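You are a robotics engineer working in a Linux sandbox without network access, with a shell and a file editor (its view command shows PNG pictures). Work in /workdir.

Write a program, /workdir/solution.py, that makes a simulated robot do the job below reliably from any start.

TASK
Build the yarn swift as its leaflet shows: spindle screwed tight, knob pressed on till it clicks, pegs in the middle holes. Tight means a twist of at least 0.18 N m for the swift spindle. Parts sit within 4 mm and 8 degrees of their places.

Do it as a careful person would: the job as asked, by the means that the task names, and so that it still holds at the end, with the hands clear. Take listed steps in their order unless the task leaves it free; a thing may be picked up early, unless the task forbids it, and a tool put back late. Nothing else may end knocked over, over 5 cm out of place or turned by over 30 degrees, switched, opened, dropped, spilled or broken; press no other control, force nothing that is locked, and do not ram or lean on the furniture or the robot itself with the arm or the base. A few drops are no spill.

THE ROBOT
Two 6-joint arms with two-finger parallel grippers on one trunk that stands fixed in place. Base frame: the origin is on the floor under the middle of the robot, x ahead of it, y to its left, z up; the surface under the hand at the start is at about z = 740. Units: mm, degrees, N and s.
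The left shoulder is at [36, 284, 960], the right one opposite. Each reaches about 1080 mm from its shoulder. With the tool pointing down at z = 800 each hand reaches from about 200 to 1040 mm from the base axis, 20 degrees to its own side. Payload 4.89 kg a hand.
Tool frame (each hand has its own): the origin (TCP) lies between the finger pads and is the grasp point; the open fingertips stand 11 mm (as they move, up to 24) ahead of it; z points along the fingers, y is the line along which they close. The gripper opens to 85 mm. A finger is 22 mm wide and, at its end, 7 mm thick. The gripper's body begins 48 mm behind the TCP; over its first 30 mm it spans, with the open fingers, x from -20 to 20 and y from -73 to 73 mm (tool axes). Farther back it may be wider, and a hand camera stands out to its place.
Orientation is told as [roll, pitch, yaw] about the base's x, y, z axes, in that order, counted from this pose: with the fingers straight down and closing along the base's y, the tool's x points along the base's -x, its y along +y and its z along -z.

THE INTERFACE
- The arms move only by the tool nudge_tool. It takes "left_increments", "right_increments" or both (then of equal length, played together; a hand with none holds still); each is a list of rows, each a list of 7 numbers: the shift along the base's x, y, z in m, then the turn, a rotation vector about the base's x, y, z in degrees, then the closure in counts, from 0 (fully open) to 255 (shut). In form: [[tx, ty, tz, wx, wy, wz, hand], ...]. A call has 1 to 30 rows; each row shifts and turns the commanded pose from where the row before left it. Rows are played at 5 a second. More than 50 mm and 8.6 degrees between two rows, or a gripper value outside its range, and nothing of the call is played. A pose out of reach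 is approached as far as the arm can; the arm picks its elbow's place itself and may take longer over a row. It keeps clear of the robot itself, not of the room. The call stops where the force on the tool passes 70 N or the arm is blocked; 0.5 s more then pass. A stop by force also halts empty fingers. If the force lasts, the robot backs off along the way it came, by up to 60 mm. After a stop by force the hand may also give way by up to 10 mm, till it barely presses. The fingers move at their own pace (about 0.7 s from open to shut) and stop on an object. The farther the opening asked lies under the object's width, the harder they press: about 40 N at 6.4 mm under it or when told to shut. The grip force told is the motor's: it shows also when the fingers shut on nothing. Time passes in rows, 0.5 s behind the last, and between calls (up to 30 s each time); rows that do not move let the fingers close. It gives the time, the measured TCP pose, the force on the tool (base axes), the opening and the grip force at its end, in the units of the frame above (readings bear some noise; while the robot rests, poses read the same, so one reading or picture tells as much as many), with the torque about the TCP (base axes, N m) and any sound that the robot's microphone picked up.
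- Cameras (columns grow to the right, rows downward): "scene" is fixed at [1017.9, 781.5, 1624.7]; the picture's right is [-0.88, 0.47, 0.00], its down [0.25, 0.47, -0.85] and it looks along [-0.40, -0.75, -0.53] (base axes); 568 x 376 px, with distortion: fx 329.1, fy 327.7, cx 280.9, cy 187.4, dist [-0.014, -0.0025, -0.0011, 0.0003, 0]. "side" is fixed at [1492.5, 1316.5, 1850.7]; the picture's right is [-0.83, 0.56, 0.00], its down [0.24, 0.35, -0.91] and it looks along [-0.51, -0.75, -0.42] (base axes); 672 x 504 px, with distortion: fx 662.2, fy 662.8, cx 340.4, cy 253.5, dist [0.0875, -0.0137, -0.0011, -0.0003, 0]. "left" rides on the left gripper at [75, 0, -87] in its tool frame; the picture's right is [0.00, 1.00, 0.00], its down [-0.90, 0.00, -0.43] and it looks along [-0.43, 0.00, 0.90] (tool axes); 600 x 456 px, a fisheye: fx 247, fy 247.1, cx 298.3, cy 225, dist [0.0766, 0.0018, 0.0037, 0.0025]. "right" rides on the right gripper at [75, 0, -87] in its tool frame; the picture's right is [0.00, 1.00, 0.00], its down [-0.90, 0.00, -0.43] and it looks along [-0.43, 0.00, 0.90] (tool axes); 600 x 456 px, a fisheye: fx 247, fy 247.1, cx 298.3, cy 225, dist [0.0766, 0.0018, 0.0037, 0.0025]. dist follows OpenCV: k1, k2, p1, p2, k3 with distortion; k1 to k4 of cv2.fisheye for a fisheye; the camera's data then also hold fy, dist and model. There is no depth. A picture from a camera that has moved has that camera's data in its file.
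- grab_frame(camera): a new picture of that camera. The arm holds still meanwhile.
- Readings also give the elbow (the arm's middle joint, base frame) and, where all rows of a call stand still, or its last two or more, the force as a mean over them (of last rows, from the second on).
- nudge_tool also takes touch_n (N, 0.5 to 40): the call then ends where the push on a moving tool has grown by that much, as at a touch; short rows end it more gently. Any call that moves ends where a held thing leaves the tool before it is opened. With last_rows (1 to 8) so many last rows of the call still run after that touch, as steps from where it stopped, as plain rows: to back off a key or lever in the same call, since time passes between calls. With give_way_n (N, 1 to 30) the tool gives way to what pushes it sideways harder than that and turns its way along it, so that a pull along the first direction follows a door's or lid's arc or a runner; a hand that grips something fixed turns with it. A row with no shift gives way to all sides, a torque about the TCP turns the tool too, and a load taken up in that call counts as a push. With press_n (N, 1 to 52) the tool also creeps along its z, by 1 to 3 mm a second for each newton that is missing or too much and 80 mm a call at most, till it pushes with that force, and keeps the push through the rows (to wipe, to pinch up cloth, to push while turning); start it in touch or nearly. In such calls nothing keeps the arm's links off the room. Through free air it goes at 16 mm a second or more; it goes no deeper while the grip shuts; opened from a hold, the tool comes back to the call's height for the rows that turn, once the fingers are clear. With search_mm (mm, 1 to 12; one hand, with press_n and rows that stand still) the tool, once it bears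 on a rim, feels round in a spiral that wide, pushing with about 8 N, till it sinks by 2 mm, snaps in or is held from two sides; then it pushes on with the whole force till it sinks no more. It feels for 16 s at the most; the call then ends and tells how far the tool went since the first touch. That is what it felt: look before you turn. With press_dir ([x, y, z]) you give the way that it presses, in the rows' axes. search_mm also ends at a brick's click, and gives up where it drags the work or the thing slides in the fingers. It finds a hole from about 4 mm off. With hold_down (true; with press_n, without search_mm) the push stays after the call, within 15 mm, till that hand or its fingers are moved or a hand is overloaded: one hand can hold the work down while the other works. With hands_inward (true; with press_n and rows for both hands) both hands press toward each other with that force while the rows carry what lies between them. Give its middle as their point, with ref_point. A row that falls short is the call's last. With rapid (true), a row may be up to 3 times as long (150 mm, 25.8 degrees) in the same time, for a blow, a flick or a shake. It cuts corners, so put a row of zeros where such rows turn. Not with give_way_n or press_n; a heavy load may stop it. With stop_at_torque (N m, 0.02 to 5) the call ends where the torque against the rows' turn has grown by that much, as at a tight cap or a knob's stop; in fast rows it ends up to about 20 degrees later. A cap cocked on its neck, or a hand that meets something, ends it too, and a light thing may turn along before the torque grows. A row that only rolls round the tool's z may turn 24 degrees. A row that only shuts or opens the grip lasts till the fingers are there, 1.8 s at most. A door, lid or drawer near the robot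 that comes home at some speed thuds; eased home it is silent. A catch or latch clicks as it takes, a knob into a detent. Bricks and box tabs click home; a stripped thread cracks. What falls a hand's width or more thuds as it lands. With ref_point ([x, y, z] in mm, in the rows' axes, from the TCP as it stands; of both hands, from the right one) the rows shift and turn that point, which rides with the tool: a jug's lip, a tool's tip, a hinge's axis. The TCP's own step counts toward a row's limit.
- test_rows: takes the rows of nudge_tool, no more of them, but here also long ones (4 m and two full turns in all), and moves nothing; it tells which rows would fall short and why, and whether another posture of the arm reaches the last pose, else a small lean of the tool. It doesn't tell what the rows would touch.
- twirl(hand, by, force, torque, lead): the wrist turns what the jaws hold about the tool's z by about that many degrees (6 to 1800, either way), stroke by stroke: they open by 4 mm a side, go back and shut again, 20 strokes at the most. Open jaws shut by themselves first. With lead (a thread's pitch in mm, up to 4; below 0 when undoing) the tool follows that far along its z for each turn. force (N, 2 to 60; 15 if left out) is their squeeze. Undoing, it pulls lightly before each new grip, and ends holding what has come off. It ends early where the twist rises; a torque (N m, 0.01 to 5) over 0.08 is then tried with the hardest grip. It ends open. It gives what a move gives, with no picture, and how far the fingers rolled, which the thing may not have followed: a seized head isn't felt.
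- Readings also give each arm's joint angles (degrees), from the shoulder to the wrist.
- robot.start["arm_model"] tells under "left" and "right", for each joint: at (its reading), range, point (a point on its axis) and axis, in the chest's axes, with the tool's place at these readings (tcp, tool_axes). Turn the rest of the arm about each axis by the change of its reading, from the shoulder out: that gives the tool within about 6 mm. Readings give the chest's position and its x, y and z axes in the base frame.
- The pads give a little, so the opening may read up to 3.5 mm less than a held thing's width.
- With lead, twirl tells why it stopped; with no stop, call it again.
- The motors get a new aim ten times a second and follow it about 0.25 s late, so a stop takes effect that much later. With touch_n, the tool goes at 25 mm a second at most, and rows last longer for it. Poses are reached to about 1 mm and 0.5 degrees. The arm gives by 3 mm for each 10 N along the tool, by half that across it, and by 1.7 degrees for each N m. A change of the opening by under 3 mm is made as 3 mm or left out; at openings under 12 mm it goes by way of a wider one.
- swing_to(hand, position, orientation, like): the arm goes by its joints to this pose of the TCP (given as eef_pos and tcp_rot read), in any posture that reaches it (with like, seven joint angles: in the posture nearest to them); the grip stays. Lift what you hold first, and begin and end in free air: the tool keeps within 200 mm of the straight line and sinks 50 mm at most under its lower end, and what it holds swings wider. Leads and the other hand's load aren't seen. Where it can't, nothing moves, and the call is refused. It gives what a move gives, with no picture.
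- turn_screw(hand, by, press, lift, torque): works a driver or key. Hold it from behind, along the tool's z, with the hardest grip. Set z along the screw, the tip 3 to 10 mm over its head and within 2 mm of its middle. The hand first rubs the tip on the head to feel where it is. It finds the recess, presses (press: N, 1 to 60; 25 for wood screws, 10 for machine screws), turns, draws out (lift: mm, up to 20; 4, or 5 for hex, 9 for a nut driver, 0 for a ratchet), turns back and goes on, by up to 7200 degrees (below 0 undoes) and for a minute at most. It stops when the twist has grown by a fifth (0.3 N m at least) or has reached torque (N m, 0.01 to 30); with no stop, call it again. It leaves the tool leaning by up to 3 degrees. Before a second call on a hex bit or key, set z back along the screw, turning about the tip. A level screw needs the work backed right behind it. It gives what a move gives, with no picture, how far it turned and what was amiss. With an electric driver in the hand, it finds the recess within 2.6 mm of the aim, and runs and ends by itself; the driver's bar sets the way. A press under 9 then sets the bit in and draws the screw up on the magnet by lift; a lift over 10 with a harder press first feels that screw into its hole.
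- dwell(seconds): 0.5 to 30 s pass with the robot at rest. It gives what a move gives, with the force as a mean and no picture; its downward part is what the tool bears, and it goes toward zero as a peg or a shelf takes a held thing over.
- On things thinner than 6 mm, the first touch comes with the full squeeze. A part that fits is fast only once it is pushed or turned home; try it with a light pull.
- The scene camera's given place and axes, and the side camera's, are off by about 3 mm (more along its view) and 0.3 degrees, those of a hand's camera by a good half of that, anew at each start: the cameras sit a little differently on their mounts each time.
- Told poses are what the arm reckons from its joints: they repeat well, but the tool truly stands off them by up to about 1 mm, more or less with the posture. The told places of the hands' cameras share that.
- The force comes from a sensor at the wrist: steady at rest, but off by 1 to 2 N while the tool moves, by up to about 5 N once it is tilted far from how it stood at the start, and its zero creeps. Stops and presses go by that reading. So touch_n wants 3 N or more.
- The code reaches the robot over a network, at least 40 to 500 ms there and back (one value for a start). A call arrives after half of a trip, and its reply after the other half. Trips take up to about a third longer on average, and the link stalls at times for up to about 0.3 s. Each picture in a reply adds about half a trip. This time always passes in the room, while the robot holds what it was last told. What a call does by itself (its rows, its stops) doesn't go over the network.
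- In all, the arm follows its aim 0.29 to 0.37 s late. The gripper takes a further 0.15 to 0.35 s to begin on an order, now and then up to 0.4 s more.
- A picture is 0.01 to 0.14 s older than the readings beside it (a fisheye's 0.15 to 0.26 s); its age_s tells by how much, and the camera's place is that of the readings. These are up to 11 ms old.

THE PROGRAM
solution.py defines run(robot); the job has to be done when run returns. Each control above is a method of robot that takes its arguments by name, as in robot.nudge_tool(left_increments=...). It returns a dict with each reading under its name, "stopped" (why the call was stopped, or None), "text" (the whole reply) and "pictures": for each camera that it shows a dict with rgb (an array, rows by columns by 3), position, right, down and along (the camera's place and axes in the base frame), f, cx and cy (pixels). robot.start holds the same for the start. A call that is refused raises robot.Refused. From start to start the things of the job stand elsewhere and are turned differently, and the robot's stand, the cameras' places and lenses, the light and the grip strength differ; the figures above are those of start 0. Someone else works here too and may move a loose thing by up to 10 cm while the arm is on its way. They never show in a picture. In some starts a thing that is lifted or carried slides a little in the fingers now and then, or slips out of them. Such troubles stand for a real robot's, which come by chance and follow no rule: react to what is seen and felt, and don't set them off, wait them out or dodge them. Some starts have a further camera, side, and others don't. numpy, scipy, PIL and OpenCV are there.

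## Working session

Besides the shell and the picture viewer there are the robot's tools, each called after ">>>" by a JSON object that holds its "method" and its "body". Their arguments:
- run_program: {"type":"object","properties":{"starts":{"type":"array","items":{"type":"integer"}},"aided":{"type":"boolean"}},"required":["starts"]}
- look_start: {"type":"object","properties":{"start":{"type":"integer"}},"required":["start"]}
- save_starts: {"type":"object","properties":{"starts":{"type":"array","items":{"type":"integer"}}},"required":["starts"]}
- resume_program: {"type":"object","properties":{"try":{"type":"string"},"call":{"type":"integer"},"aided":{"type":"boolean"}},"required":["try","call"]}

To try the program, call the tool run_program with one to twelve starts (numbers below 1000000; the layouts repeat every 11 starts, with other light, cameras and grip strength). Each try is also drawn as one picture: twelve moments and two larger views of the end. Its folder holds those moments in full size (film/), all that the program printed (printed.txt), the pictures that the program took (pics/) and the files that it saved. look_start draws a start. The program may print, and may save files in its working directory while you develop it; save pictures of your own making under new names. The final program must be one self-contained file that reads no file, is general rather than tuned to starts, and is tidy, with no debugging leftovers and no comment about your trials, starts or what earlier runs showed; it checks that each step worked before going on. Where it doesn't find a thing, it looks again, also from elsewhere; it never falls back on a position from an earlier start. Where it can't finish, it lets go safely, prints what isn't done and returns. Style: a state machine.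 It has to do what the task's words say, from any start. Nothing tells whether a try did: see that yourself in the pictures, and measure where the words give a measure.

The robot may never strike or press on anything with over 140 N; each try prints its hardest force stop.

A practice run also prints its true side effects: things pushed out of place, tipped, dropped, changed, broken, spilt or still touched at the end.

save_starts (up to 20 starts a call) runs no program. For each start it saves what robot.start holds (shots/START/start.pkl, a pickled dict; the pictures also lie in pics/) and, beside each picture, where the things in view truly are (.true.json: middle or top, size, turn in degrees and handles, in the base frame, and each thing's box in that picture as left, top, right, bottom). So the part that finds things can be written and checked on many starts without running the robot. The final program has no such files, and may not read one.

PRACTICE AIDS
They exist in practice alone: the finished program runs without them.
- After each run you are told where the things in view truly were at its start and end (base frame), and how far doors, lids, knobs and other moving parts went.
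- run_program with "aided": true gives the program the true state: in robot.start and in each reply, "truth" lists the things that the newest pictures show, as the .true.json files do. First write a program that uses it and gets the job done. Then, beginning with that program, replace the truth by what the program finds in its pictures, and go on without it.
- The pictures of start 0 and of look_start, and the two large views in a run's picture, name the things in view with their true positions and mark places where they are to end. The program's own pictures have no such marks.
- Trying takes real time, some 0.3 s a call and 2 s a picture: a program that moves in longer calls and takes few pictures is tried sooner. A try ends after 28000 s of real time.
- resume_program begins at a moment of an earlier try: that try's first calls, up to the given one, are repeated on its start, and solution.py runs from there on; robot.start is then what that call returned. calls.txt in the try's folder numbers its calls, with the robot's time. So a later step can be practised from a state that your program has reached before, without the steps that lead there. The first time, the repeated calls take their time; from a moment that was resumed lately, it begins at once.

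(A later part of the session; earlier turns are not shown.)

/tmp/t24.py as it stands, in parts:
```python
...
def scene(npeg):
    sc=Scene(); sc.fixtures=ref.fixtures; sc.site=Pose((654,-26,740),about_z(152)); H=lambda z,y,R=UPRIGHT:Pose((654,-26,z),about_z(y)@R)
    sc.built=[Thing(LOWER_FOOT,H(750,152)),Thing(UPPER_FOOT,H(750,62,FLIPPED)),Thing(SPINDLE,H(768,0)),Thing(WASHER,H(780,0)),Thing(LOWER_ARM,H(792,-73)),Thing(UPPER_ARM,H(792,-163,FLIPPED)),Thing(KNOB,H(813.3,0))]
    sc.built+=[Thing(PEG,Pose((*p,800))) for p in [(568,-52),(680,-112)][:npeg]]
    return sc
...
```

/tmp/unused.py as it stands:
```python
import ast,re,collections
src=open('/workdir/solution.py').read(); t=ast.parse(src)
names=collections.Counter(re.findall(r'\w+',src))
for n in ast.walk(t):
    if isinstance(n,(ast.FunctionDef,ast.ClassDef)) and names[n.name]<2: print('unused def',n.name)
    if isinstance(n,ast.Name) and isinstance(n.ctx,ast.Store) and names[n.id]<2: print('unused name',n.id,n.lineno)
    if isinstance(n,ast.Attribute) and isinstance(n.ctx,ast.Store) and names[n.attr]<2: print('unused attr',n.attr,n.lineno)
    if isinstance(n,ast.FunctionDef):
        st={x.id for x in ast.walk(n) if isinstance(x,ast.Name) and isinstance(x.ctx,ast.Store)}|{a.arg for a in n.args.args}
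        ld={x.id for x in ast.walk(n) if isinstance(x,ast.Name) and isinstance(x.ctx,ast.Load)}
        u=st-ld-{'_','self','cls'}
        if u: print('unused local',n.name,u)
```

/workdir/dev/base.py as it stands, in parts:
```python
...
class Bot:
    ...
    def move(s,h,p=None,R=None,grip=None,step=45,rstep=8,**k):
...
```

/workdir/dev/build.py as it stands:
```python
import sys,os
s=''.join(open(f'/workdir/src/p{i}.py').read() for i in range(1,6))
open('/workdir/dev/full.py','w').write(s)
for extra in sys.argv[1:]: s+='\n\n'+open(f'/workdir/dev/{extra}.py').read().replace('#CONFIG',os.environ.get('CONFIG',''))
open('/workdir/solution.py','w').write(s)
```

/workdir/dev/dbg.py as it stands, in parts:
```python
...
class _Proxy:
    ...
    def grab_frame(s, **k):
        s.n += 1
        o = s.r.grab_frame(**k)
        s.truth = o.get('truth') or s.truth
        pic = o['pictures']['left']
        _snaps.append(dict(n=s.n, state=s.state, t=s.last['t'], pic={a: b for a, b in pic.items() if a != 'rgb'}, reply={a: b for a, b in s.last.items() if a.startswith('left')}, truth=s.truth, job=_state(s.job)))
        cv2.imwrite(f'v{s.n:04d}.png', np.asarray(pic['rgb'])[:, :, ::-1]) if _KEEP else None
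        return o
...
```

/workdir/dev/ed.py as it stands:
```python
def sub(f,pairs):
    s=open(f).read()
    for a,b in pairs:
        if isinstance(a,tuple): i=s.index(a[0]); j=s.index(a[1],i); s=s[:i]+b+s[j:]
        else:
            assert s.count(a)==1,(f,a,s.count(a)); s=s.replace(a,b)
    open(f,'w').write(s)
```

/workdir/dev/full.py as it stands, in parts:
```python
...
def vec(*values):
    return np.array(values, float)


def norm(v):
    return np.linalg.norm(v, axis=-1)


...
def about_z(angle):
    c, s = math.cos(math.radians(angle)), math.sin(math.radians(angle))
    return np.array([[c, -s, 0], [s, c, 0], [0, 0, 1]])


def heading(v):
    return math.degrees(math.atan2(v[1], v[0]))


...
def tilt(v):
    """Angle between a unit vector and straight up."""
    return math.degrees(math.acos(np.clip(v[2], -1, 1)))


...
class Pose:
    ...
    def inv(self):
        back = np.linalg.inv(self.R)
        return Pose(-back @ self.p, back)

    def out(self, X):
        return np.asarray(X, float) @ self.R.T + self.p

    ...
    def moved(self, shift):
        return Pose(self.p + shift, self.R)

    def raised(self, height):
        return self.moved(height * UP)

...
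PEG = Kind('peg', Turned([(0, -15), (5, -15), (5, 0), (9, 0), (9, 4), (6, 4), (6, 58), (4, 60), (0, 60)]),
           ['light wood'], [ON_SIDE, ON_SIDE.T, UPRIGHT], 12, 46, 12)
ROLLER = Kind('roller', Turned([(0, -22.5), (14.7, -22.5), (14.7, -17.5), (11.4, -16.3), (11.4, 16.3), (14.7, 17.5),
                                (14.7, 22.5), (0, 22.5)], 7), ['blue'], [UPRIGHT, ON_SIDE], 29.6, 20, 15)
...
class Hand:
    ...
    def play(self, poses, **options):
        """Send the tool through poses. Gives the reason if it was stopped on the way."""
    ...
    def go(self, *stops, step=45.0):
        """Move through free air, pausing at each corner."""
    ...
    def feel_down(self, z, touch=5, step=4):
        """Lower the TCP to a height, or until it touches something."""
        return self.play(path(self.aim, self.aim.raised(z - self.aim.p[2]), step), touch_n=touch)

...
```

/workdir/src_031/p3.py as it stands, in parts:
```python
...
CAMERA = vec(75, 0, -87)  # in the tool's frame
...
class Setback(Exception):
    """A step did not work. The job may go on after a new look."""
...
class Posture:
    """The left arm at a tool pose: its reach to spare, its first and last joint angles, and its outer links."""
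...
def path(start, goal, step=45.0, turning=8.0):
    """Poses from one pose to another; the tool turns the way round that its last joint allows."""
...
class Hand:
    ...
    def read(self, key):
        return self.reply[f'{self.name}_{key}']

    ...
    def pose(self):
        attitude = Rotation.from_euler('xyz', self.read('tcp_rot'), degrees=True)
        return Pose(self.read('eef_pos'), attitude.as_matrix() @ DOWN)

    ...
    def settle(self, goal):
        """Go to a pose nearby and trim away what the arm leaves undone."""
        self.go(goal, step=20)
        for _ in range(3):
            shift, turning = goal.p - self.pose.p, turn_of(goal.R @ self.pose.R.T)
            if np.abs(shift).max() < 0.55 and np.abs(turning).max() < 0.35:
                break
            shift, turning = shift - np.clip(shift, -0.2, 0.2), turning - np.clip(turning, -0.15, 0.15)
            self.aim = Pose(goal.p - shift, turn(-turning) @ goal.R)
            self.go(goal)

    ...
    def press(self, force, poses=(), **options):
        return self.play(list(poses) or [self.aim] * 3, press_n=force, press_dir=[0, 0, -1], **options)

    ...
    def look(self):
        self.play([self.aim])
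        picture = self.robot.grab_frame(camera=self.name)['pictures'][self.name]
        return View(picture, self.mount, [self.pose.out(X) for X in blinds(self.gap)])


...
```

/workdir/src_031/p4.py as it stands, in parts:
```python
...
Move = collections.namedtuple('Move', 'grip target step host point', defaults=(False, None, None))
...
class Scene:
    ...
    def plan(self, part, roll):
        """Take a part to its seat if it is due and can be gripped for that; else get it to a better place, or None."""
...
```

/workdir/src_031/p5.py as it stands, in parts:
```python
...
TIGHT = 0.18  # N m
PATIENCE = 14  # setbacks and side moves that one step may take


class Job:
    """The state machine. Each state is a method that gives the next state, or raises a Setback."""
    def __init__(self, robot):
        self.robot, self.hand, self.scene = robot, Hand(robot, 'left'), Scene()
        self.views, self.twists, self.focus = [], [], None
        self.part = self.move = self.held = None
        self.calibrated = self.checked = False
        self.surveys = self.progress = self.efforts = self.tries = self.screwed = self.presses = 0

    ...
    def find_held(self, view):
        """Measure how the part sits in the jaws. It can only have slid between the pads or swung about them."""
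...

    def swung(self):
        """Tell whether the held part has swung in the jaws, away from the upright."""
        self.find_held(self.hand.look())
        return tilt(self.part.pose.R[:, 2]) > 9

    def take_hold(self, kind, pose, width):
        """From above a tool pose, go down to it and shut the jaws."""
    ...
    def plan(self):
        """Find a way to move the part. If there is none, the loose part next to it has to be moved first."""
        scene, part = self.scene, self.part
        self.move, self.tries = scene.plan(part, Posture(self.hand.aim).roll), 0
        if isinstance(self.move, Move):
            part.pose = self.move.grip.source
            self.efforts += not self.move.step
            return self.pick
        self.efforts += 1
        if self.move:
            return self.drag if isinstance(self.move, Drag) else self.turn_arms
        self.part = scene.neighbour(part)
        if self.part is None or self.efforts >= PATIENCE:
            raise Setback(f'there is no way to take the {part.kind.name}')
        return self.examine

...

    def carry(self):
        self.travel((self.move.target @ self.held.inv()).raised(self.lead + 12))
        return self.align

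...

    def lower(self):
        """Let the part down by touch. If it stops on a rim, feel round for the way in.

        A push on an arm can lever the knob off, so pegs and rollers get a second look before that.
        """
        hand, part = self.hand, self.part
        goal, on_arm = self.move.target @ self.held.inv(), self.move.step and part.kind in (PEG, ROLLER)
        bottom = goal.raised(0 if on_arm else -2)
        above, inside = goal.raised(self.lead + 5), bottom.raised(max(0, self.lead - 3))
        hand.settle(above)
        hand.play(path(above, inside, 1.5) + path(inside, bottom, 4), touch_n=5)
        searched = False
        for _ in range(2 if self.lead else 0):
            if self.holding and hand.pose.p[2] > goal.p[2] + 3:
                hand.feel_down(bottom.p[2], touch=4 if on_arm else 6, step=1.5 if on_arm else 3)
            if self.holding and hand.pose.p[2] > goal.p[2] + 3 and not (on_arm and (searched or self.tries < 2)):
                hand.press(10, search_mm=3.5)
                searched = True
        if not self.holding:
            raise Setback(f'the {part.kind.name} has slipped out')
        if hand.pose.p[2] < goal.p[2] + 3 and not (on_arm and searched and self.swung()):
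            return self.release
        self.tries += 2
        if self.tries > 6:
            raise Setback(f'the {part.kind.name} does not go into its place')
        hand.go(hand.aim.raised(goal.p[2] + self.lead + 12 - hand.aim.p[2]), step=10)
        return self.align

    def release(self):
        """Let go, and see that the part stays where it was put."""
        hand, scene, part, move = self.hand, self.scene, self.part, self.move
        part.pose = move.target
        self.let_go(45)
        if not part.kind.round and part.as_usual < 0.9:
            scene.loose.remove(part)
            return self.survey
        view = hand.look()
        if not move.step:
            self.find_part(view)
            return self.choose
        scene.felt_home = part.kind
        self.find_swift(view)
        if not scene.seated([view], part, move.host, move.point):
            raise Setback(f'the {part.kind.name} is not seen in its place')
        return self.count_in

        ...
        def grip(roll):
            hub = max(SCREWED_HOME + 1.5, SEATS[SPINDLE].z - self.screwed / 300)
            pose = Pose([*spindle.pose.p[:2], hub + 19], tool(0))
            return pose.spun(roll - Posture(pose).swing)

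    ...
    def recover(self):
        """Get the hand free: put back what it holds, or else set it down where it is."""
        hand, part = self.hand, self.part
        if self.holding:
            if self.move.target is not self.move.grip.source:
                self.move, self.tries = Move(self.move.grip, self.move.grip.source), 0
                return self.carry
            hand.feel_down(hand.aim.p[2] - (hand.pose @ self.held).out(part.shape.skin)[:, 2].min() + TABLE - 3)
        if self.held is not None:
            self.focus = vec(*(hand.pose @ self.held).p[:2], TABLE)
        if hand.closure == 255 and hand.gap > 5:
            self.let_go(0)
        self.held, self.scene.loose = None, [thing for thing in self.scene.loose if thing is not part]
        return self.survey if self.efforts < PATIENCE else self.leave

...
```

>>> {"method": "resume_program", "body": {"try": "031_start137", "call": 422, "aided": true}}

```text
start 137: the program ran to its end; ended at 768 s after 12 calls; force stops 0; side effects: none; picture: runs/034_start137/film.png
truly, at the start (base frame, mm): lower swift foot middle [656.0, -21.0, 750.0], turned 135.0 degrees; upper swift foot middle [805.0, 60.0, 750.0], turned 90.0 degrees; bearing washer middle [668.0, 119.0, 744.0], turned 142.0 degrees; swift arm middle [870.0, 26.0, 748.0], turned -95.0 degrees; swift arm middle [976.0, 72.0, 748.0], turned -82.0 degrees; swift peg middle [449.0, 102.0, 788.0], turned -160.0 degrees; yarn roller middle [352.0, 59.0, 762.0], turned -107.0 degrees; swift peg middle [464.0, 59.0, 788.0], turned -160.0 degrees; yarn roller middle [361.0, -11.0, 762.0], turned -160.0 degrees; swift peg middle [479.0, 17.0, 788.0], turned -160.0 degrees; yarn roller middle [365.0, -136.0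, 762.0], turned -23.0 degrees; swift peg middle [494.0, -25.0, 788.0], turned -160.0 degrees; yarn roller middle [436.0, 180.0, 762.0], turned 40.0 degrees; swift spindle middle [472.0, -157.0, 755.0], turned 153.0 degrees; swift knob middle [609.0, 174.0, 750.0], turned -99.0 degrees; yarn swift leaflet middle [786.0, -287.0, 873.0], turned -170.0 degrees
truly, at the end (base frame, mm): lower swift foot middle [654.0, -26.0, 750.0], turned 152.0 degrees; upper swift foot middle [654.0, -26.0, 750.0], turned 62.0 degrees; swift arm middle [654.0, -26.0, 792.0], turned -74.0 degrees; swift arm middle [654.0, -26.0, 792.0], turned -164.0 degrees; swift peg middle [449.0, 102.0, 788.0], turned -160.0 degrees; yarn roller middle [352.0, 59.0, 762.0], turned -107.0 degrees; swift peg middle [740.0, -1.0, 823.0], turned -159.0 degrees; yarn roller middle [361.0, -11.0, 762.0], turned -160.0 degrees; swift peg middle [679.0, -112.0, 822.0], turned -152.0 degrees; yarn roller middle [365.0, -136.0, 762.0], turned -23.0 degrees; swift peg middle [568.0, -51.0, 822.0], turned -153.0 degrees; yarn roller middle [436.0, 180.0, 762.0], turned 40.0 degrees; swift spindle middle [654.0, -26.0, 778.0], turned 94.0 degrees; swift knob middle [654.0, -25.0, 811.0], turned -107.0 degrees; peg block middle [480.0, 12.0, 753.0], turned -160.0 degrees; yarn swift leaflet middle [786.0, -287.0, 873.0], turned -170.0 degrees
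start [739.7, 0.5, 863.9] [0.0, 0.0, -45.2] [-0.2, -0.4, 3.0] [0.1, -0.01, 0.0] 12.0 stopped in row 5 (left hand): the force on the tool changed by as much as was asked; the commanded pose now lies on the row's line, as far along as the tool got []
    [('t arm', [654.0, -26.0, 792.0], 0), ('t arm', [654.0, -26.0, 792.0], 179), ('t peg', [740.0, -1.0, 827.0], 0), ('t peg', [679.0, -112.0, 822.0], 0), ('t peg', [568.0, -52.0, 821.0], 1), ('indle', [654.0, -26.0, 778.0], 0), (' knob', [655.0, -25.0, 811.0], 2)]
rest [739.4, 0.9, 862.8] [0.1, 0.0, -45.2] [0.6, -0.1, -0.2] [0.08, -0.08, 0.0] 12.0 None []
up2 [739.4, 1.1, 864.8] [0.0, 0.0, -45.2] [0.5, -0.1, -0.5] [0.06, 0.0, -0.01] 12.0 None []
up12 [739.5, 0.9, 874.7] [-0.1, 0.0, -45.2] [-0.3, -0.5, -0.8] [0.09, 0.0, -0.02] 12.0 None []
    [('t arm', [654.0, -26.0, 792.0], 0), ('t arm', [654.0, -26.0, 792.0], 180), ('t peg', [740.0, -1.0, 839.0], 0), ('t peg', [679.0, -112.0, 822.0], 0), ('t peg', [568.0, -51.0, 822.0], 0), ('indle', [654.0, -26.0, 778.0], 0), (' knob', [654.0, -25.0, 811.0], 2)]
back [739.6, 0.6, 862.7] [-0.1, 0.0, -45.2] [0.2, -0.5, 0.5] [0.08, 0.07, 0.0] 12.0 None []
    [('t arm', [654.0, -26.0, 792.0], 0), ('t arm', [654.0, -26.0, 792.0], 180), ('t peg', [740.0, -1.0, 827.0], 0), ('t peg', [679.0, -112.0, 822.0], 0), ('t peg', [568.0, -51.0, 822.0], 0), ('indle', [654.0, -26.0, 778.0], 0), (' knob', [654.0, -25.0, 811.0], 2)]
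open [739.6, 0.6, 862.8] [-0.1, 0.0, -45.2] [0.2, -0.4, 0.5] [0.07, 0.07, -0.01] 18.5 None []
    [('t arm', [654.0, -26.0, 792.0], 0), ('t arm', [654.0, -26.0, 792.0], 180), ('t peg', [740.0, -1.0, 823.0], 0), ('t peg', [679.0, -112.0, 822.0], 0), ('t peg', [568.0, -51.0, 822.0], 0), ('indle', [654.0, -26.0, 778.0], 0), (' knob', [654.0, -25.0, 811.0], 2)]
```

```bash
cd /workdir && cat > dev/probe.py <<'E'
def run(robot):
    np.set_printoptions(precision=1, suppress=True)
    hand = Hand(robot, 'left'); hand.closure = 255.0
    def show(tag):
        o = hand.reply
        print(tag, o['left_eef_pos'], o['left_tcp_rot'], o['left_force'], o['left_moment'], o['left_finger_gap'], o['stopped'], [l for l in o['text'].split('\n') if 'heard' in l])
    def truth():
        hand.play([hand.aim]); o = robot.grab_frame(camera='left')
        print('   ', [(x['name'][-5:], x['centre'], x.get('tilt')) for x in o['truth'] if any(k in x['name'] for k in ('arm', 'knob', 'swift peg', 'spindle')) and x['centre'][0] > 540])
    show('start')
    hand.go(hand.aim.raised(21.5), step=10); show('up'); truth()
E
python3 dev/build.py probe
```

```text
(no output)
```

>>> {"method": "resume_program", "body": {"try": "031_start137", "call": 422, "aided": true}}

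```text
start 137: the program ran to its end; ended at 758 s after 3 calls; force stops 0; side effects: swift peg1 is still touched; picture: runs/035_start137/film.png
truly, at the start (base frame, mm): lower swift foot middle [656.0, -21.0, 750.0], turned 135.0 degrees; upper swift foot middle [805.0, 60.0, 750.0], turned 90.0 degrees; bearing washer middle [668.0, 119.0, 744.0], turned 142.0 degrees; swift arm middle [870.0, 26.0, 748.0], turned -95.0 degrees; swift arm middle [976.0, 72.0, 748.0], turned -82.0 degrees; swift peg middle [449.0, 102.0, 788.0], turned -160.0 degrees; yarn roller middle [352.0, 59.0, 762.0], turned -107.0 degrees; swift peg middle [464.0, 59.0, 788.0], turned -160.0 degrees; yarn roller middle [361.0, -11.0, 762.0], turned -160.0 degrees; swift peg middle [479.0, 17.0, 788.0], turned -160.0 degrees; yarn roller middle [365.0, -136.0, 762.0], turned -23.0 degrees; swift peg middle [494.0, -25.0, 788.0], turned -160.0 degrees; yarn roller middle [436.0, 180.0, 762.0], turned 40.0 degrees; swift spindle middle [472.0, -157.0, 755.0], turned 153.0 degrees; swift knob middle [609.0, 174.0, 750.0], turned -99.0 degrees; yarn swift leaflet middle [786.0, -287.0, 873.0], turned -170.0 degrees
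truly, at the end (base frame, mm): lower swift foot middle [654.0, -26.0, 750.0], turned 152.0 degrees; upper swift foot middle [654.0, -26.0, 750.0], turned 62.0 degrees; swift arm middle [655.0, -26.0, 792.0], turned -73.0 degrees; swift arm middle [654.0, -24.0, 811.0], turned -165.0 degrees; swift peg middle [449.0, 102.0, 788.0], turned -160.0 degrees; yarn roller middle [352.0, 59.0, 762.0], turned -107.0 degrees; swift peg middle [740.0, -1.0, 849.0], turned -160.0 degrees; yarn roller middle [361.0, -11.0, 762.0], turned -160.0 degrees; swift peg middle [680.0, -112.0, 822.0], turned -152.0 degrees; yarn roller middle [365.0, -136.0, 762.0], turned -23.0 degrees; swift peg middle [565.0, -46.0, 836.0], turned -152.0 degrees; yarn roller middle [436.0, 180.0, 762.0], turned 40.0 degrees; swift spindle middle [654.0, -26.0, 778.0], turned 94.0 degrees; swift knob middle [653.0, -23.0, 829.0], turned -105.0 degrees; yarn swift leaflet middle [786.0, -287.0, 873.0], turned -170.0 degrees; peg block middle [480.0, 12.0, 753.0], turned -160.0 degrees
start [739.7, 0.5, 863.9] [0.0, 0.0, -45.2] [-0.2, -0.4, 3.0] [0.1, -0.01, 0.0] 12.0 stopped in row 5 (left hand): the force on the tool changed by as much as was asked; the commanded pose now lies on the row's line, as far along as the tool got []
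up [739.3, 0.7, 884.6] [0.1, 0.0, -45.2] [-0.1, -0.1, -1.0] [0.03, -0.06, -0.02] 12.0 None []
    [('t arm', [655.0, -26.0, 792.0], 0), ('t arm', [654.0, -24.0, 811.0], 176), ('t peg', [740.0, -1.0, 849.0], 0), ('t peg', [680.0, -112.0, 822.0], 0), ('t peg', [565.0, -46.0, 836.0], 4), ('indle', [654.0, -26.0, 778.0], 0), (' knob', [653.0, -23.0, 829.0], 4)]
```

```bash
cd /workdir && cat > dev/probe.py <<'E'
def run(robot):
    np.set_printoptions(precision=1, suppress=True)
    hand = Hand(robot, 'left'); hand.closure = 255.0
    def show(tag):
        o = hand.reply
        print(tag, o['left_eef_pos'], o['left_tcp_rot'], o['left_force'], o['left_moment'], o['left_finger_gap'], o['stopped'], [l for l in o['text'].split('\n') if 'heard' in l])
    def truth():
        hand.play([hand.aim]); o = robot.grab_frame(camera='left')
        print('   ', [(x['name'][-5:], x['centre'], x.get('tilt')) for x in o['truth'] if any(k in x['name'] for k in ('arm', 'knob', 'swift peg', 'spindle')) and x['centre'][0] > 540])
    show('start'); truth(); show('rest')
    for i in range(2):
        hand.feel_down(858.5, touch=4, step=1.5); show('down')
    truth()
    hand.feel_down(885, touch=4, step=2); show('up'); truth()
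E
python3 dev/build.py probe
```

```text
(no output)
```

>>> {"method": "resume_program", "body": {"try": "031_start137", "call": 420, "aided": true}}

```text
start 137: the program ran to its end; ended at 762 s after 9 calls; force stops 0; side effects: swift peg1 is still touched; picture: runs/036_start137/film.png
truly, at the start (base frame, mm): lower swift foot middle [656.0, -21.0, 750.0], turned 135.0 degrees; upper swift foot middle [805.0, 60.0, 750.0], turned 90.0 degrees; bearing washer middle [668.0, 119.0, 744.0], turned 142.0 degrees; swift arm middle [870.0, 26.0, 748.0], turned -95.0 degrees; swift arm middle [976.0, 72.0, 748.0], turned -82.0 degrees; swift peg middle [449.0, 102.0, 788.0], turned -160.0 degrees; yarn roller middle [352.0, 59.0, 762.0], turned -107.0 degrees; swift peg middle [464.0, 59.0, 788.0], turned -160.0 degrees; yarn roller middle [361.0, -11.0, 762.0], turned -160.0 degrees; swift peg middle [479.0, 17.0, 788.0], turned -160.0 degrees; yarn roller middle [365.0, -136.0, 762.0], turned -23.0 degrees; swift peg middle [494.0, -25.0, 788.0], turned -160.0 degrees; yarn roller middle [436.0, 180.0, 762.0], turned 40.0 degrees; swift spindle middle [472.0, -157.0, 755.0], turned 153.0 degrees; swift knob middle [609.0, 174.0, 750.0], turned -99.0 degrees; yarn swift leaflet middle [786.0, -287.0, 873.0], turned -170.0 degrees
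truly, at the end (base frame, mm): lower swift foot middle [654.0, -26.0, 750.0], turned 152.0 degrees; upper swift foot middle [654.0, -26.0, 750.0], turned 62.0 degrees; swift arm middle [654.0, -26.0, 792.0], turned -74.0 degrees; swift arm middle [654.0, -26.0, 792.0], turned -164.0 degrees; swift peg middle [449.0, 102.0, 788.0], turned -160.0 degrees; yarn roller middle [352.0, 59.0, 762.0], turned -107.0 degrees; swift peg middle [740.0, -1.0, 848.0], turned -160.0 degrees; yarn roller middle [361.0, -11.0, 762.0], turned -160.0 degrees; swift peg middle [679.0, -112.0, 822.0], turned -153.0 degrees; yarn roller middle [365.0, -136.0, 762.0], turned -23.0 degrees; swift peg middle [568.0, -51.0, 822.0], turned -151.0 degrees; yarn roller middle [436.0, 180.0, 762.0], turned 40.0 degrees; swift spindle middle [654.0, -26.0, 778.0], turned 94.0 degrees; swift knob middle [655.0, -25.0, 811.0], turned -107.0 degrees; yarn swift leaflet middle [786.0, -287.0, 873.0], turned -170.0 degrees; peg block middle [480.0, 12.0, 753.0], turned -160.0 degrees
start [739.3, 1.1, 866.3] [-0.1, 0.0, -45.2] [-0.3, -0.1, 1.3] [0.01, -0.02, -0.01] 12.0 stopped in row 9 (left hand): the force on the tool changed by as much as was asked; the commanded pose now lies on the row's line, as far along as the tool got ['heard: pop']
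    [('t arm', [654.0, -26.0, 792.0], 0), ('t arm', [654.0, -26.0, 793.0], 175), ('t peg', [740.0, 0.0, 831.0], 0), ('t peg', [678.0, -112.0, 822.0], 0), ('t peg', [570.0, -48.0, 831.0], 5), ('indle', [654.0, -26.0, 778.0], 0), (' knob', [655.0, -26.0, 812.0], 4)]
rest [739.3, 1.0, 866.6] [0.0, 0.0, -45.2] [-0.5, -0.1, 1.4] [0.03, -0.06, 0.0] 12.0 None []
down [739.5, 1.0, 864.9] [0.0, 0.0, -45.2] [0.4, -0.3, 2.3] [0.01, 0.06, -0.01] 12.0 stopped in row 5 (left hand): the force on the tool changed by as much as was asked; the commanded pose now lies on the row's line, as far along as the tool got []
down [739.7, 0.6, 863.9] [0.0, 0.0, -45.2] [0.7, 0.2, 2.9] [0.02, -0.04, -0.01] 12.0 stopped in row 5 (left hand): the force on the tool changed by as much as was asked; the commanded pose now lies on the row's line, as far along as the tool got []
    [('t arm', [654.0, -26.0, 792.0], 0), ('t arm', [654.0, -26.0, 792.0], 180), ('t peg', [740.0, -1.0, 827.0], 0), ('t peg', [679.0, -112.0, 822.0], 0), ('t peg', [568.0, -51.0, 822.0], 0), ('indle', [654.0, -26.0, 778.0], 0), (' knob', [655.0, -25.0, 811.0], 2)]
up [739.3, 0.3, 883.9] [-0.1, 0.0, -45.2] [-0.1, -0.5, -0.5] [0.07, 0.01, -0.03] 12.0 None []
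    [('t arm', [654.0, -26.0, 792.0], 0), ('t arm', [654.0, -26.0, 792.0], 180), ('t peg', [740.0, -1.0, 848.0], 0), ('t peg', [679.0, -112.0, 822.0], 0), ('t peg', [568.0, -51.0, 822.0], 0), ('indle', [654.0, -26.0, 778.0], 0), (' knob', [655.0, -25.0, 811.0], 2)]
```

```bash
cd /workdir && cat dev/ed.py && python3 - <<'E'
exec(open('/workdir/dev/ed.py').read())
sub('src/p5.py',[
("""PATIENCE = 14  # setbacks and side moves that one step may take
""","""PATIENCE = 14  # setbacks and side moves that one step may take
NEARER = 0.9  # mm by which a seat on an arm, seen past the part held over it, looks nearer to the camera than it is
ASIDE = [(0, 0, 0), (-1.3, 0, 0), (1.3, 0, 0), (0, 1.3, 0), (0, -1.3, 0)]  # aims for such a seat; x is to the camera
"""),
("self.efforts = self.tries = self.screwed","self.efforts = self.tries = self.misses = self.screwed"),
("""    def swung(self):
        \"\"\"Tell whether the held part has swung in the jaws, away from the upright.\"\"\"
        self.find_held(self.hand.look())
        return tilt(self.part.pose.R[:, 2]) > 9

""",""),
("self.move, self.tries = scene.plan(part, Posture(self.hand.aim).roll), 0","self.move = scene.plan(part, Posture(self.hand.aim).roll)"),
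("""    def carry(self):
""","""    def carry(self):
        self.tries = self.misses = 0
"""),
("self.move, self.tries = Move(self.move.grip, self.move.grip.source), 0","self.move = Move(self.move.grip, self.move.grip.source)"),
(("    def lower(self):","    def release(self):"),'''    def lower(self):
        """Let the part down by touch. If it stops on a rim, feel round for the way in.

        A push on an arm can lever the knob off, so pegs and rollers are lifted instead and tried a little aside.
        """
        hand, part = self.hand, self.part
        goal, on_arm = self.move.target @ self.held.inv(), self.move.step and part.kind in (PEG, ROLLER)
        if on_arm:
            sight = about_z(heading(goal.out(CAMERA) - self.move.target.p))
            goal = goal.moved(sight @ (ASIDE[self.misses] - vec(NEARER, 0, 0)))
        bottom = goal.raised(0 if on_arm else -2)
        above, inside = goal.raised(self.lead + 5), bottom.raised(max(0, self.lead - 3))
        hand.settle(above)
        hand.play(path(above, inside, 1.5) + path(inside, bottom, 4), touch_n=5)
        for _ in range(2 if self.lead else 0):
            if self.holding and hand.pose.p[2] > goal.p[2] + 3:
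                hand.feel_down(bottom.p[2], touch=4 if on_arm else 6, step=1.5 if on_arm else 3)
            if self.holding and hand.pose.p[2] > goal.p[2] + 3 and not on_arm:
                hand.press(10, search_mm=3.5)
        if not self.holding:
            raise Setback(f'the {part.kind.name} has slipped out')
        if hand.pose.p[2] < goal.p[2] + (5.5 if on_arm and self.clicked else 3):
            return self.release
        hand.play([hand.aim] * 2)
        hand.go(hand.aim.raised(goal.p[2] + self.lead + 12 - hand.aim.p[2]), step=2 if on_arm else 10)
        self.misses += 1
        if self.misses == len(ASIDE):
            raise Setback(f'the {part.kind.name} does not go into its place')
        return self.align

'''),
])
sub('src/p3.py',[("if np.abs(shift).max() < 0.55 and np.abs(turning).max() < 0.35:","if norm(shift) < 0.6 and np.abs(turning).max() < 0.35:")])
E
diff src_031/p5.py src/p5.py; sed -n 330,360p src/p4.py; grep -n "def misfit" -A14 src/p*.py; cat dev/dry.py | head -80
```

```text
def sub(f,pairs):
    s=open(f).read()
    for a,b in pairs:
        if isinstance(a,tuple): i=s.index(a[0]); j=s.index(a[1],i); s=s[:i]+b+s[j:]
        else:
            assert s.count(a)==1,(f,a,s.count(a)); s=s.replace(a,b)
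    open(f,'w').write(s)
9a10,11
> NEARER = 0.9  # mm by which a seat on an arm, seen past the part held over it, looks nearer to the camera than it is
> ASIDE = [(0, 0, 0), (-1.3, 0, 0), (1.3, 0, 0), (0, 1.3, 0), (0, -1.3, 0)]  # aims for such a seat; x is to the camera
20c22
<         self.surveys = self.progress = self.efforts = self.tries = self.screwed = self.presses = 0
---
>         self.surveys = self.progress = self.efforts = self.tries = self.misses = self.screwed = self.presses = 0
112,116d113
<     def swung(self):
<         """Tell whether the held part has swung in the jaws, away from the upright."""
<         self.find_held(self.hand.look())
<         return tilt(self.part.pose.R[:, 2]) > 9
< 
225c222
<         self.move, self.tries = scene.plan(part, Posture(self.hand.aim).roll), 0
---
>         self.move = scene.plan(part, Posture(self.hand.aim).roll)
282a280
>         self.tries = self.misses = 0
312c310
<         A push on an arm can lever the knob off, so pegs and rollers get a second look before that.
---
>         A push on an arm can lever the knob off, so pegs and rollers are lifted instead and tried a little aside.
315a314,316
>         if on_arm:
>             sight = about_z(heading(goal.out(CAMERA) - self.move.target.p))
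>             goal = goal.moved(sight @ (ASIDE[self.misses] - vec(NEARER, 0, 0)))
320d320
<         searched = False
324c324
<             if self.holding and hand.pose.p[2] > goal.p[2] + 3 and not (on_arm and (searched or self.tries < 2)):
---
>             if self.holding and hand.pose.p[2] > goal.p[2] + 3 and not on_arm:
326d325
<                 searched = True
329c328
<         if hand.pose.p[2] < goal.p[2] + 3 and not (on_arm and searched and self.swung()):
---
>         if hand.pose.p[2] < goal.p[2] + (5.5 if on_arm and self.clicked else 3):
331,332c330,333
<         self.tries += 2
<         if self.tries > 6:
---
>         hand.play([hand.aim] * 2)
>         hand.go(hand.aim.raised(goal.p[2] + self.lead + 12 - hand.aim.p[2]), step=2 if on_arm else 10)
>         self.misses += 1
>         if self.misses == len(ASIDE):
334d334
<         hand.go(hand.aim.raised(goal.p[2] + self.lead + 12 - hand.aim.p[2]), step=10)
462c462
<                 self.move, self.tries = Move(self.move.grip, self.move.grip.source), 0
---
>                 self.move = Move(self.move.grip, self.move.grip.source)
    def seat(self, kind, host, point, R):
        """The pose of a part on its host, with its axes as near to R as the seat allows."""
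        if host is None:
            p, yaw, period = self.site.p + kind.shape.half[2] * UP, self.site.yaw, 180
        else:
            p = vec(*host.pose.out(point)[:2], SEATS[kind].z)
            yaw, period = (self.site.yaw + 45, 90) if kind is LOWER_ARM else (host.pose.yaw + 90, 180)
        if kind.round:
            return Pose(p, stood_up(R))
        return Pose(p, about_z(heading(R[:, 0]) + wrap(yaw - heading(R[:, 0]), period)) @ kind.rests[0])

    def seats(self, kind):
        """The hosts and their points on which a kind of part can sit."""
        if kind not in SEATS:
            return [(None, None)]
        return [(host, point) for host in self.built if host.kind in SEATS[kind].hosts for point in SEATS[kind].points]

    def free_seats(self, kind):
        taken = [thing.pose.p for thing in self.built if thing.kind is kind]
        return [(host, point) for host, point in self.seats(kind)
                if all(norm((p - host.pose.out(point))[:2]) > 20 for p in taken)]

    def usable_grips(self, part, space, for_fitting, roll):
        """The grips that have room and have not failed twice, cheapest first."""
        usable = []
        for grip in (round_grips if part.kind.round else bar_grips)(part, for_fitting):
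            posture, tried = Posture(grip.pose), sum(apart(grip.pose, pose) < 30 for pose in self.tried_grips)
            for spare, cost in ((16, 0), (8, 6)) if posture.spare > 4 and tried < 2 else ():
                room = space.access(grip.pose, grip.width, spare, HOVER)
                if room > 0:
                    cost += grip.cost + 1.5 * (Space.PLENTY - room) + max(0, 25 - posture.spare) / 3
src/p4.py:83:def misfit(thing, place):
src/p4.py-84-    """How far a thing is from a place, where 1 stands for 4 mm or 8 degrees."""
src/p4.py-85-    turning = turn_of(thing.pose.R @ place.R.T)
src/p4.py-86-    if thing.kind.round:
src/p4.py-87-        turning = turning - place.R[:, 2] * (turning @ place.R[:, 2])
src/p4.py-88-    return max(norm(thing.pose.p - place.p) / 4, norm(turning) / 8)
src/p4.py-89-
src/p4.py-90-
src/p4.py-91-def spokes(site, length, angles):
src/p4.py-92-    """Points along lines that run out from a site at some angles."""
src/p4.py-93-    return np.concatenate([site.p + np.arange(length, -1, -8)[:, None] * towards(site.yaw + a) for a in angles])
src/p4.py-94-
src/p4.py-95-
src/p4.py-96-def feet_lines(site, angles=(0, 90, 180, 270)):
src/p4.py-97-    return spokes(site, 112, angles)
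import sys,pickle,time,os,copy
sys.path.insert(0,'/workdir/dev')
exec(open('/workdir/dev/full.py').read())
np.set_printoptions(precision=1,suppress=True,linewidth=200)
KINDS={k.name:k for k in set(STEPS)|{BLOCK,LEAFLET}}
def load(f,mount=Pose()):
    pic,o=pickle.load(open(f,'rb'))
    t=Pose(o['left_eef_pos'],Rotation.from_euler('xyz',o['left_tcp_rot'],degrees=True).as_matrix()@DOWN); g=o['left_finger_gap']
    v=View(pic,mount,[t.out(X) for X in blinds(g)]); v.rgb=pic['rgb']; return v
def scene_of(n):
    f=f'/tmp/scene{n}.pkl'
    if not os.path.exists(f):
        sc=Scene(); t0=time.process_time(); sc.detect([load(f'/workdir/runs/017_start{n}/v{k}.pkl') for k in range(6)]); miss=sc.missing; print('detect',n,[k.name for k in miss],time.process_time()-t0)
        pickle.dump(([(t.kind.name,t.pose.p,t.pose.R) for t in sc.loose],[(t.kind.name,t.pose.p,t.pose.R) for t in sc.fixtures],sc.clutter,sc.inland),open(f,'wb'))
    return pickle.load(open(f,'rb'))
class Fake:
    class Refused(Exception): pass
    def __init__(s):
        s.start={'left_eef_pos':[613,185,1084],'left_tcp_rot':[0,0,0],'left_finger_gap':85.3,'right_eef_pos':[684,-338,985],'right_tcp_rot':[0,0,0],'right_finger_gap':85.3,'text':'','stopped':None,'left_moment':[0,0,0]}
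        s.last=dict(s.start); s.t=0; s.job=None; s.state=''; s.turned=0; s.worst=99; s.pics=0
    def nudge_tool(s,left_increments=None,right_increments=None,**o):
        name='left' if left_increments else 'right'; rows=left_increments or right_increments
        r=dict(s.last); p=vec(*r[name+'_eef_pos']); R=Rotation.from_euler('xyz',r[name+'_tcp_rot'],degrees=True).as_matrix()@DOWN
        r['stopped']=None; r['text']=''; job=s.job
        for row in rows:
            d,w=vec(*row[:3])*1000,vec(*row[3:6])
            if norm(d)>50 or (norm(w)>8.6 and not (norm(w)<=24 and norm(np.cross(unit(w),R[:,2]))<.02 and norm(d)<1)): print('   !!!! REFUSED',s.state,d,w); raise s.Refused('row')
            q0=Posture(Pose(p,R)).roll
            p=p+d; R=turn(w)@R; s.t+=max(.2,norm(d)/25 if 'touch_n' in o else 0)
            if name=='left':
                q=Posture(Pose(p,R))
                if q.spare<0 or abs(q.roll-q0)>30: print('   !!!! reach',s.state,p,q.spare,q.roll,q0)
                if s.state=='screw' and 'press_n' in o: s.turned-=w[2]
                if job.scene.things and s.state not in('screw','press_knob','drag','turn_arms'):
                    sp=job.scene.space(job.part) if s.state in ('pick','carry','align','lower','release') else job.scene.space()
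                    g=r['left_finger_gap']; c=min(sp.clearance(pads(g,fingertip(g)),Pose(p,R)),sp.clearance(gripper_body(g,fingertip(g)),Pose(p,R)))
                    if c<0 and not (s.state in('lower','release') and job.part.kind in(SPINDLE,WASHER)): print('   !!!! hit',s.state,p,round(c,1))
        s.t+=.9
        r[name+'_eef_pos']=list(p); r[name+'_tcp_rot']=list(Rotation.from_matrix(R@DOWN).as_euler('xyz',degrees=True))
        gap=85.3*(1-rows[-1][6]/255)
        if rows[-1][6]==255 and s.state in('pick','carry','align','lower','release','screw','turn_arms') and (s.last[name+'_finger_gap']>5): gap=SPINDLE.width if s.state=='screw' else job.move.grip.width
        r[name+'_finger_gap']=gap
        if s.state=='drag' and 'touch_n' in o: r['stopped']='touch'
        if s.state=='drag' and 'press_n' in o:
            sh=sum(vec(*row[:3]) for row in rows)*1000*.8; b=job.part
            if norm(sh)>1:
                ends=sorted([b.pose.out([k*126,0,0]) for k in(-1,1)],key=lambda e:norm(e-SHOULDER)); far=b.pose.p+(ends[1]-b.pose.p)*.35
                new=ends[0]+sh; u=unit(far-new); b.pose=Pose(new+126*u,about_z(heading(u))@b.kind.rests[0])
        if s.state=='press_knob' and o.get('press_n',0)>30: r['text']='heard: snap'
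        r['left_moment']=[0,0,max(0,(s.turned-1870)*.028) if s.state=='screw' else 0]
        if o.get('stop_at_torque',1)<.5 and s.turned>1870: s.turned=1875; r['stopped']='torque'; r['left_moment']=[0,0,.14]
        s.last=r; return r
class Good:
    def __init__(s,*a): s.good=True; s.edges=1; s.shown=1; s.bare=0; s.votes=1; s.colour=1
class V:
    def __init__(s,p): s.camera=s.told=p
def dry(n,verbose=True):
    data=scene_of(n); G=globals(); saved={k:G[k] for k in('fit','Evidence')}
    G['fit']=lambda *a,**k:None; G['Evidence']=Good
    robot=Fake(); job=robot.job=Job(robot)
    def detect(views):
        sc=job.scene
        if sc.inland is None:
            sc.loose,sc.fixtures=[[Thing(KINDS[k],Pose(p,R)) for k,p,R in d] for d in data[:2]]; sc.clutter,sc.inland=data[2:]
        if job.part is not None and job.part not in sc.things: sc.loose.append(job.part)
        return []
    job.scene.detect=detect
    def look(): robot.t+=1.5; robot.pics+=1; return V(job.hand.pose)
    job.hand.look=look
    state=job.park; t0=time.process_time(); moves=0
    while state:
        robot.state=state.__name__; c0=time.process_time()
        try: state=state()
        except Setback as e:
            print('   SETBACK',robot.state,e); job.efforts+=5; state=job.recover if job.efforts<PATIENCE+3 else None
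        dt=time.process_time()-c0; robot.t+=dt
        if robot.state=='choose' and not job.scene.built and verbose and job.scene.site: print(' site',job.scene.site.p[:2],round(job.scene.site.yaw),f'{dt:.1f}s')
        if robot.state=='plan':
            moves+=1; m=job.move
            if not isinstance(m,Move): print('  ',type(m).__name__,job.part and job.part.kind.name,job.part and job.part.pose.p[:2],m and m[1])
```

```bash
cd /workdir && export OMP_NUM_THREADS=1 && python3 dev/build.py && (python3 dev/dry.py 0 1 2 3 4 5 > /tmp/d1.txt 2>&1 &  python3 dev/dry.py 6 7 8 10 12 31 > /tmp/d2.txt 2>&1; wait); grep -hE "!!!!|SETBACK|Not done|built|Error|Traceback" /tmp/d1.txt /tmp/d2.txt | sort | uniq -c | head -20; tail -3 /tmp/d1.txt /tmp/d2.txt; python3 /tmp/unused.py; awk 'length>120' solution.py
```

```text
     12 The yarn swift is built.
unused def __matmul__
unused local edges {'eye'}
unused local edges {'eye'}
unused local plan_drag {'roll'}tail: option used in invalid context -- 3
```

```bash
cd /workdir && python3 dev/build.py dbg && sed -n 360,515p src/p4.py
```

```text
                    cost += grip.cost + 1.5 * (Space.PLENTY - room) + max(0, 25 - posture.spare) / 3
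                    cost += abs(posture.roll - roll) / 90 + abs(posture.roll) / 60 + 8 * tried
                    usable.append(grip._replace(cost=cost, spare=spare))
                    break
        return sorted(usable, key=lambda grip: grip.cost)

    def plan(self, part, roll):
        """Take a part to its seat if it is due and can be gripped for that; else get it to a better place, or None."""
        def uncovered(planner):
            return functools.partial(self.plan_uncovering, planner)

        planners = [self.plan_fitting, uncovered(self.plan_fitting)] if part.kind is self.to_do[0] else []
        planners += [functools.partial(self.plan_shift, limit=limit) for limit in (10, 40)]
        if part.kind.round:
            planners += [self.plan_shift, uncovered(self.plan_shift), self.plan_drag, uncovered(self.plan_drag)]
        else:
            planners += [self.plan_drag, self.plan_shift]
        return next(filter(None, (planner(part, roll) for planner in planners)), None)

    def plan_fitting(self, part, roll):
        """The best move that takes a part straight to a seat, or None."""
        kind, space, least, best = part.kind, self.space(part), math.inf, None
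        rise = (SEATS[kind].lead if kind in SEATS else 0) + 14
        seats = [(host, point, self.space(part, host) if kind in (SPINDLE, WASHER) else space)
                 for host, point in self.free_seats(kind)]
        for grip in self.usable_grips(part, space, True, roll)[:12]:
            if grip.cost >= least or (kind.round and tilt(grip.source.R[:, 2]) > 135):
                continue
            grip_roll = Posture(grip.pose).roll
            for (host, point, around), spin in itertools.product(seats, range(0, 360, 15 if kind.round else 90)):
                target = self.seat(kind, host, point, about_z(spin) @ grip.source.R)
                there = target @ grip.source.inv() @ grip.pose
                posture = Posture(there)
                cost = grip.cost + abs(posture.roll - grip_roll) / 60 + max(0, 40 - posture.spare) / 4
                if cost < least:
                    room = around.access(there, grip.width, LET_GO, rise)
                    cost += (Space.PLENTY - room) / 2
                    if room > 0 and cost < least:
                        least, best = cost, Move(grip, target, True, host, point)
        return best

    def spots(self, part):
        """Free places on the table for a part, best first."""
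        kind, R, (turns, drop) = part.kind, part.pose.R, lays(part)
        spacing = Map.spacing(self.clutter, *[t.skin for t in self.without(part)])
        from_feet, from_arms = berth(kind)
        spacing = np.minimum(spacing, Map.spacing(feet_lines(self.site)) - from_feet + 8)
        spacing = np.minimum(spacing, Map.spacing(arm_lines(self.site)) - from_arms + 8) if from_arms else spacing
        centres = Map.XY[::6, ::6].reshape(-1, 2)
        centres = centres[(norm(centres - SHOULDER[:2]) < 960) & (self.inland[Map.cells(centres)] > 45)]
        spots = []
        for axes in turns:
            skin = kind.shape.skin @ axes.T
            cells = Map.cells(centres[:, None] + skin[::5, :2])
            room = spacing[cells].min(1)
            cost = norm(centres - part.pose.p[:2]) / 15 + norm(turn_of(axes @ R.T)) / 20
            cost += np.maximum(0, 34 - room) / 1.5 + np.maximum(0, 40 - self.inland[cells].min(1)) / 8
            cost += np.maximum(0, norm(centres - SHOULDER[:2]) - 860) / 6
            z = TABLE + drop - skin[:, 2].min()
            spots += [(cost[i], (*centres[i], z), axes) for i in np.flatnonzero(room > 13)]
        return [Pose(p, axes) for _, p, axes in sorted(spots, key=lambda spot: spot[0])[:400]]

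    def plan_shift(self, part, roll, limit=None):
        """The best move that puts a part on a free spot, or None.

        With a limit, there must be a grip for fitting it from that spot which costs less.
        """
        kind, space = part.kind, self.space(part)
        options = self.usable_grips(part, space, False, roll)
        for spot in self.spots(part) if options else ():
            if limit and not any(grip.cost < limit for grip in self.usable_grips(Thing(kind, spot), space, True, roll)):
                continue
            spins = sorted(range(-180, 180, 30), key=abs) if tilt(spot.R[:, 2]) < 20 and kind.round else [0]
            for grip, spin in itertools.product(options[:40], spins):
                shift = spot.spun(spin) @ part.pose.inv()
                if space.access((shift @ grip.pose).raised(0.5), grip.width, LET_GO, HOVER) > 3:
                    return Move(grip, shift @ grip.source)
        return None

    def bar_pulls(self, bar):
        """The nearer end of a bar, and how far it can be drawn towards the robot."""
        ends = [bar.pose.out([side * (bar.shape.half[0] - 14), 0, 0]) for side in (-1, 1)]
        point = min(ends, key=lambda p: norm(p - SHOULDER)) + bar.shape.half[2] * UP
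        way, free = -outward(point), Map.spacing(self.clutter, *[t.skin for t in self.without(bar)])
        pulls = [d for d in range(15, 76, 10) if free[Map.cells(point + np.arange(d + 1)[:, None] * way)].min() > 24]
        return [(point, pull * way) for pull in pulls[-1:]]

    def round_pulls(self, part):
        """Points on top of a low round part, and shifts that would draw it into the open without making it roll."""
        skin, space, axis = part.skin, self.space(part), part.pose.R[:, 2]
        middle, pulls = (skin.min(0) + skin.max(0)) / 2, []
        ways = [towards(heading(axis) + angle) for angle in range(0, 360, 180 if abs(axis[2]) < 0.7 else 30)]
        for way, pull in itertools.product(ways, (55, 40, 28)) if np.ptp(skin[:, 2]) < 34 else ():
            point = middle + 0.4 * ((skin - middle) @ way).max() * way
            point[2] = skin[norm((skin - point)[:, :2]) < 9, 2].max(initial=middle[2])
            rooms = [space.clearance(part.shape, part.pose.moved(d * way)) - d / 5 for d in np.linspace(0, pull, 5)[1:]]
            if min(rooms) > -2 and self.inland[Map.cells(middle + pull * way)] > 24:
                pulls.append((pull + rooms[-1], point, pull * way))
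        return [option[1:] for option in sorted(pulls, key=lambda option: -option[0])]

    def plan_drag(self, part, roll):
        """A drag that draws a far bar in or a round part out of a tight spot, or None."""
        space = self.space(part)
        for point, shift in self.round_pulls(part) if part.kind.round else self.bar_pulls(part):
            for lean, twist in itertools.product((20, 30, 40, 47), (0, 160, -160)):
                R = tool(heading(-shift) + twist, lean * unit(-shift))
                tips = pads(0, fingertip(0)).corners @ R.T
                pose = Pose(point - tips[tips[:, 2] < tips[:, 2].min() + 3].mean(0), R)
                if all(space.access(pose.moved(t * shift), 0, 0, 20) > 0 for t in (0, 0.5, 1)):
                    return Drag(pose, shift)
        return None

    def spin_arms(self, angle):
        for thing in self.spinning:
            thing.pose = thing.pose.spun(angle, self.site.p)

    def plan_turning(self, angle):
        """The best way to turn the arms by an angle, by a roller or else by an arm, or None."""
        hub, arc = self.site.p, np.linspace(0, angle, 2 + int(abs(angle) / 6))[1:]
        beside, around = Space(self.fixtures + self.loose, self.clutter), self.space(*self.spinning)
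        if any(beside.clearance(thing.shape, thing.pose.spun(a, hub)) < 2 for thing in self.spinning for a in arc):
            return None
        options = [(grip.cost + 20 * (thing.kind is not ROLLER), grip)
                   for thing in self.spinning if thing.kind is not PEG
                   for grip in self.usable_grips(thing, self.space(thing), False, 0)[:4]]
        for _, grip in sorted(options, key=lambda option: option[0]):
            if all(around.access(grip.pose.spun(a, hub), grip.width, LET_GO, HOVER) > 0 for a in arc):
                return Turning(grip, angle)
        return None

    def plan_uncovering(self, planner, part, roll):
        """A turn of the arms after which a planner finds a move for a part that they keep the hand from, or None."""
        if self.fitted(UPPER_ARM) is None:
            return None
        near = norm((part.pose.p - self.site.p)[:2]) < 190
        for angle in [-self.skew] * int(abs(self.skew) > 8) + [22, -22, 45, -45] * int(near):
            self.spin_arms(angle)
            move = planner(part, roll)
            self.spin_arms(-angle)
            turning = move and self.plan_turning(angle)
            if turning:
                return turning
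        return None

    def viewpoint(self, point, distance, yaw):
        """A tool pose from which the camera sees a point from above, turned as near to a yaw as may be, or None."""
        space, screens = self.space(), [t for t in self.fixtures if t.kind is LEAFLET]
        twists = (0, 45, -45, 90, -90, 135, -135, 180)
        for margin, back, lean, twist in itertools.product((25, 0), (0, 50, 100), (0, 15, 30, 45), twists):
            R = tool(yaw + twist, lean * outward(point))
            eye = point - (distance + back) * R @ vec(-0.25, 0, 0.97)
            pose = Pose(eye - R @ CAMERA, R)
            hidden = any(t.shape.hides(t.pose.into([point]), t.pose.into(eye), margin)[0] for t in screens)
            if pose.p[2] > TABLE + 135 and not hidden and Posture(pose).spare > 12 and space.room(pose, OPEN) > 10:
                return pose
        return None
```

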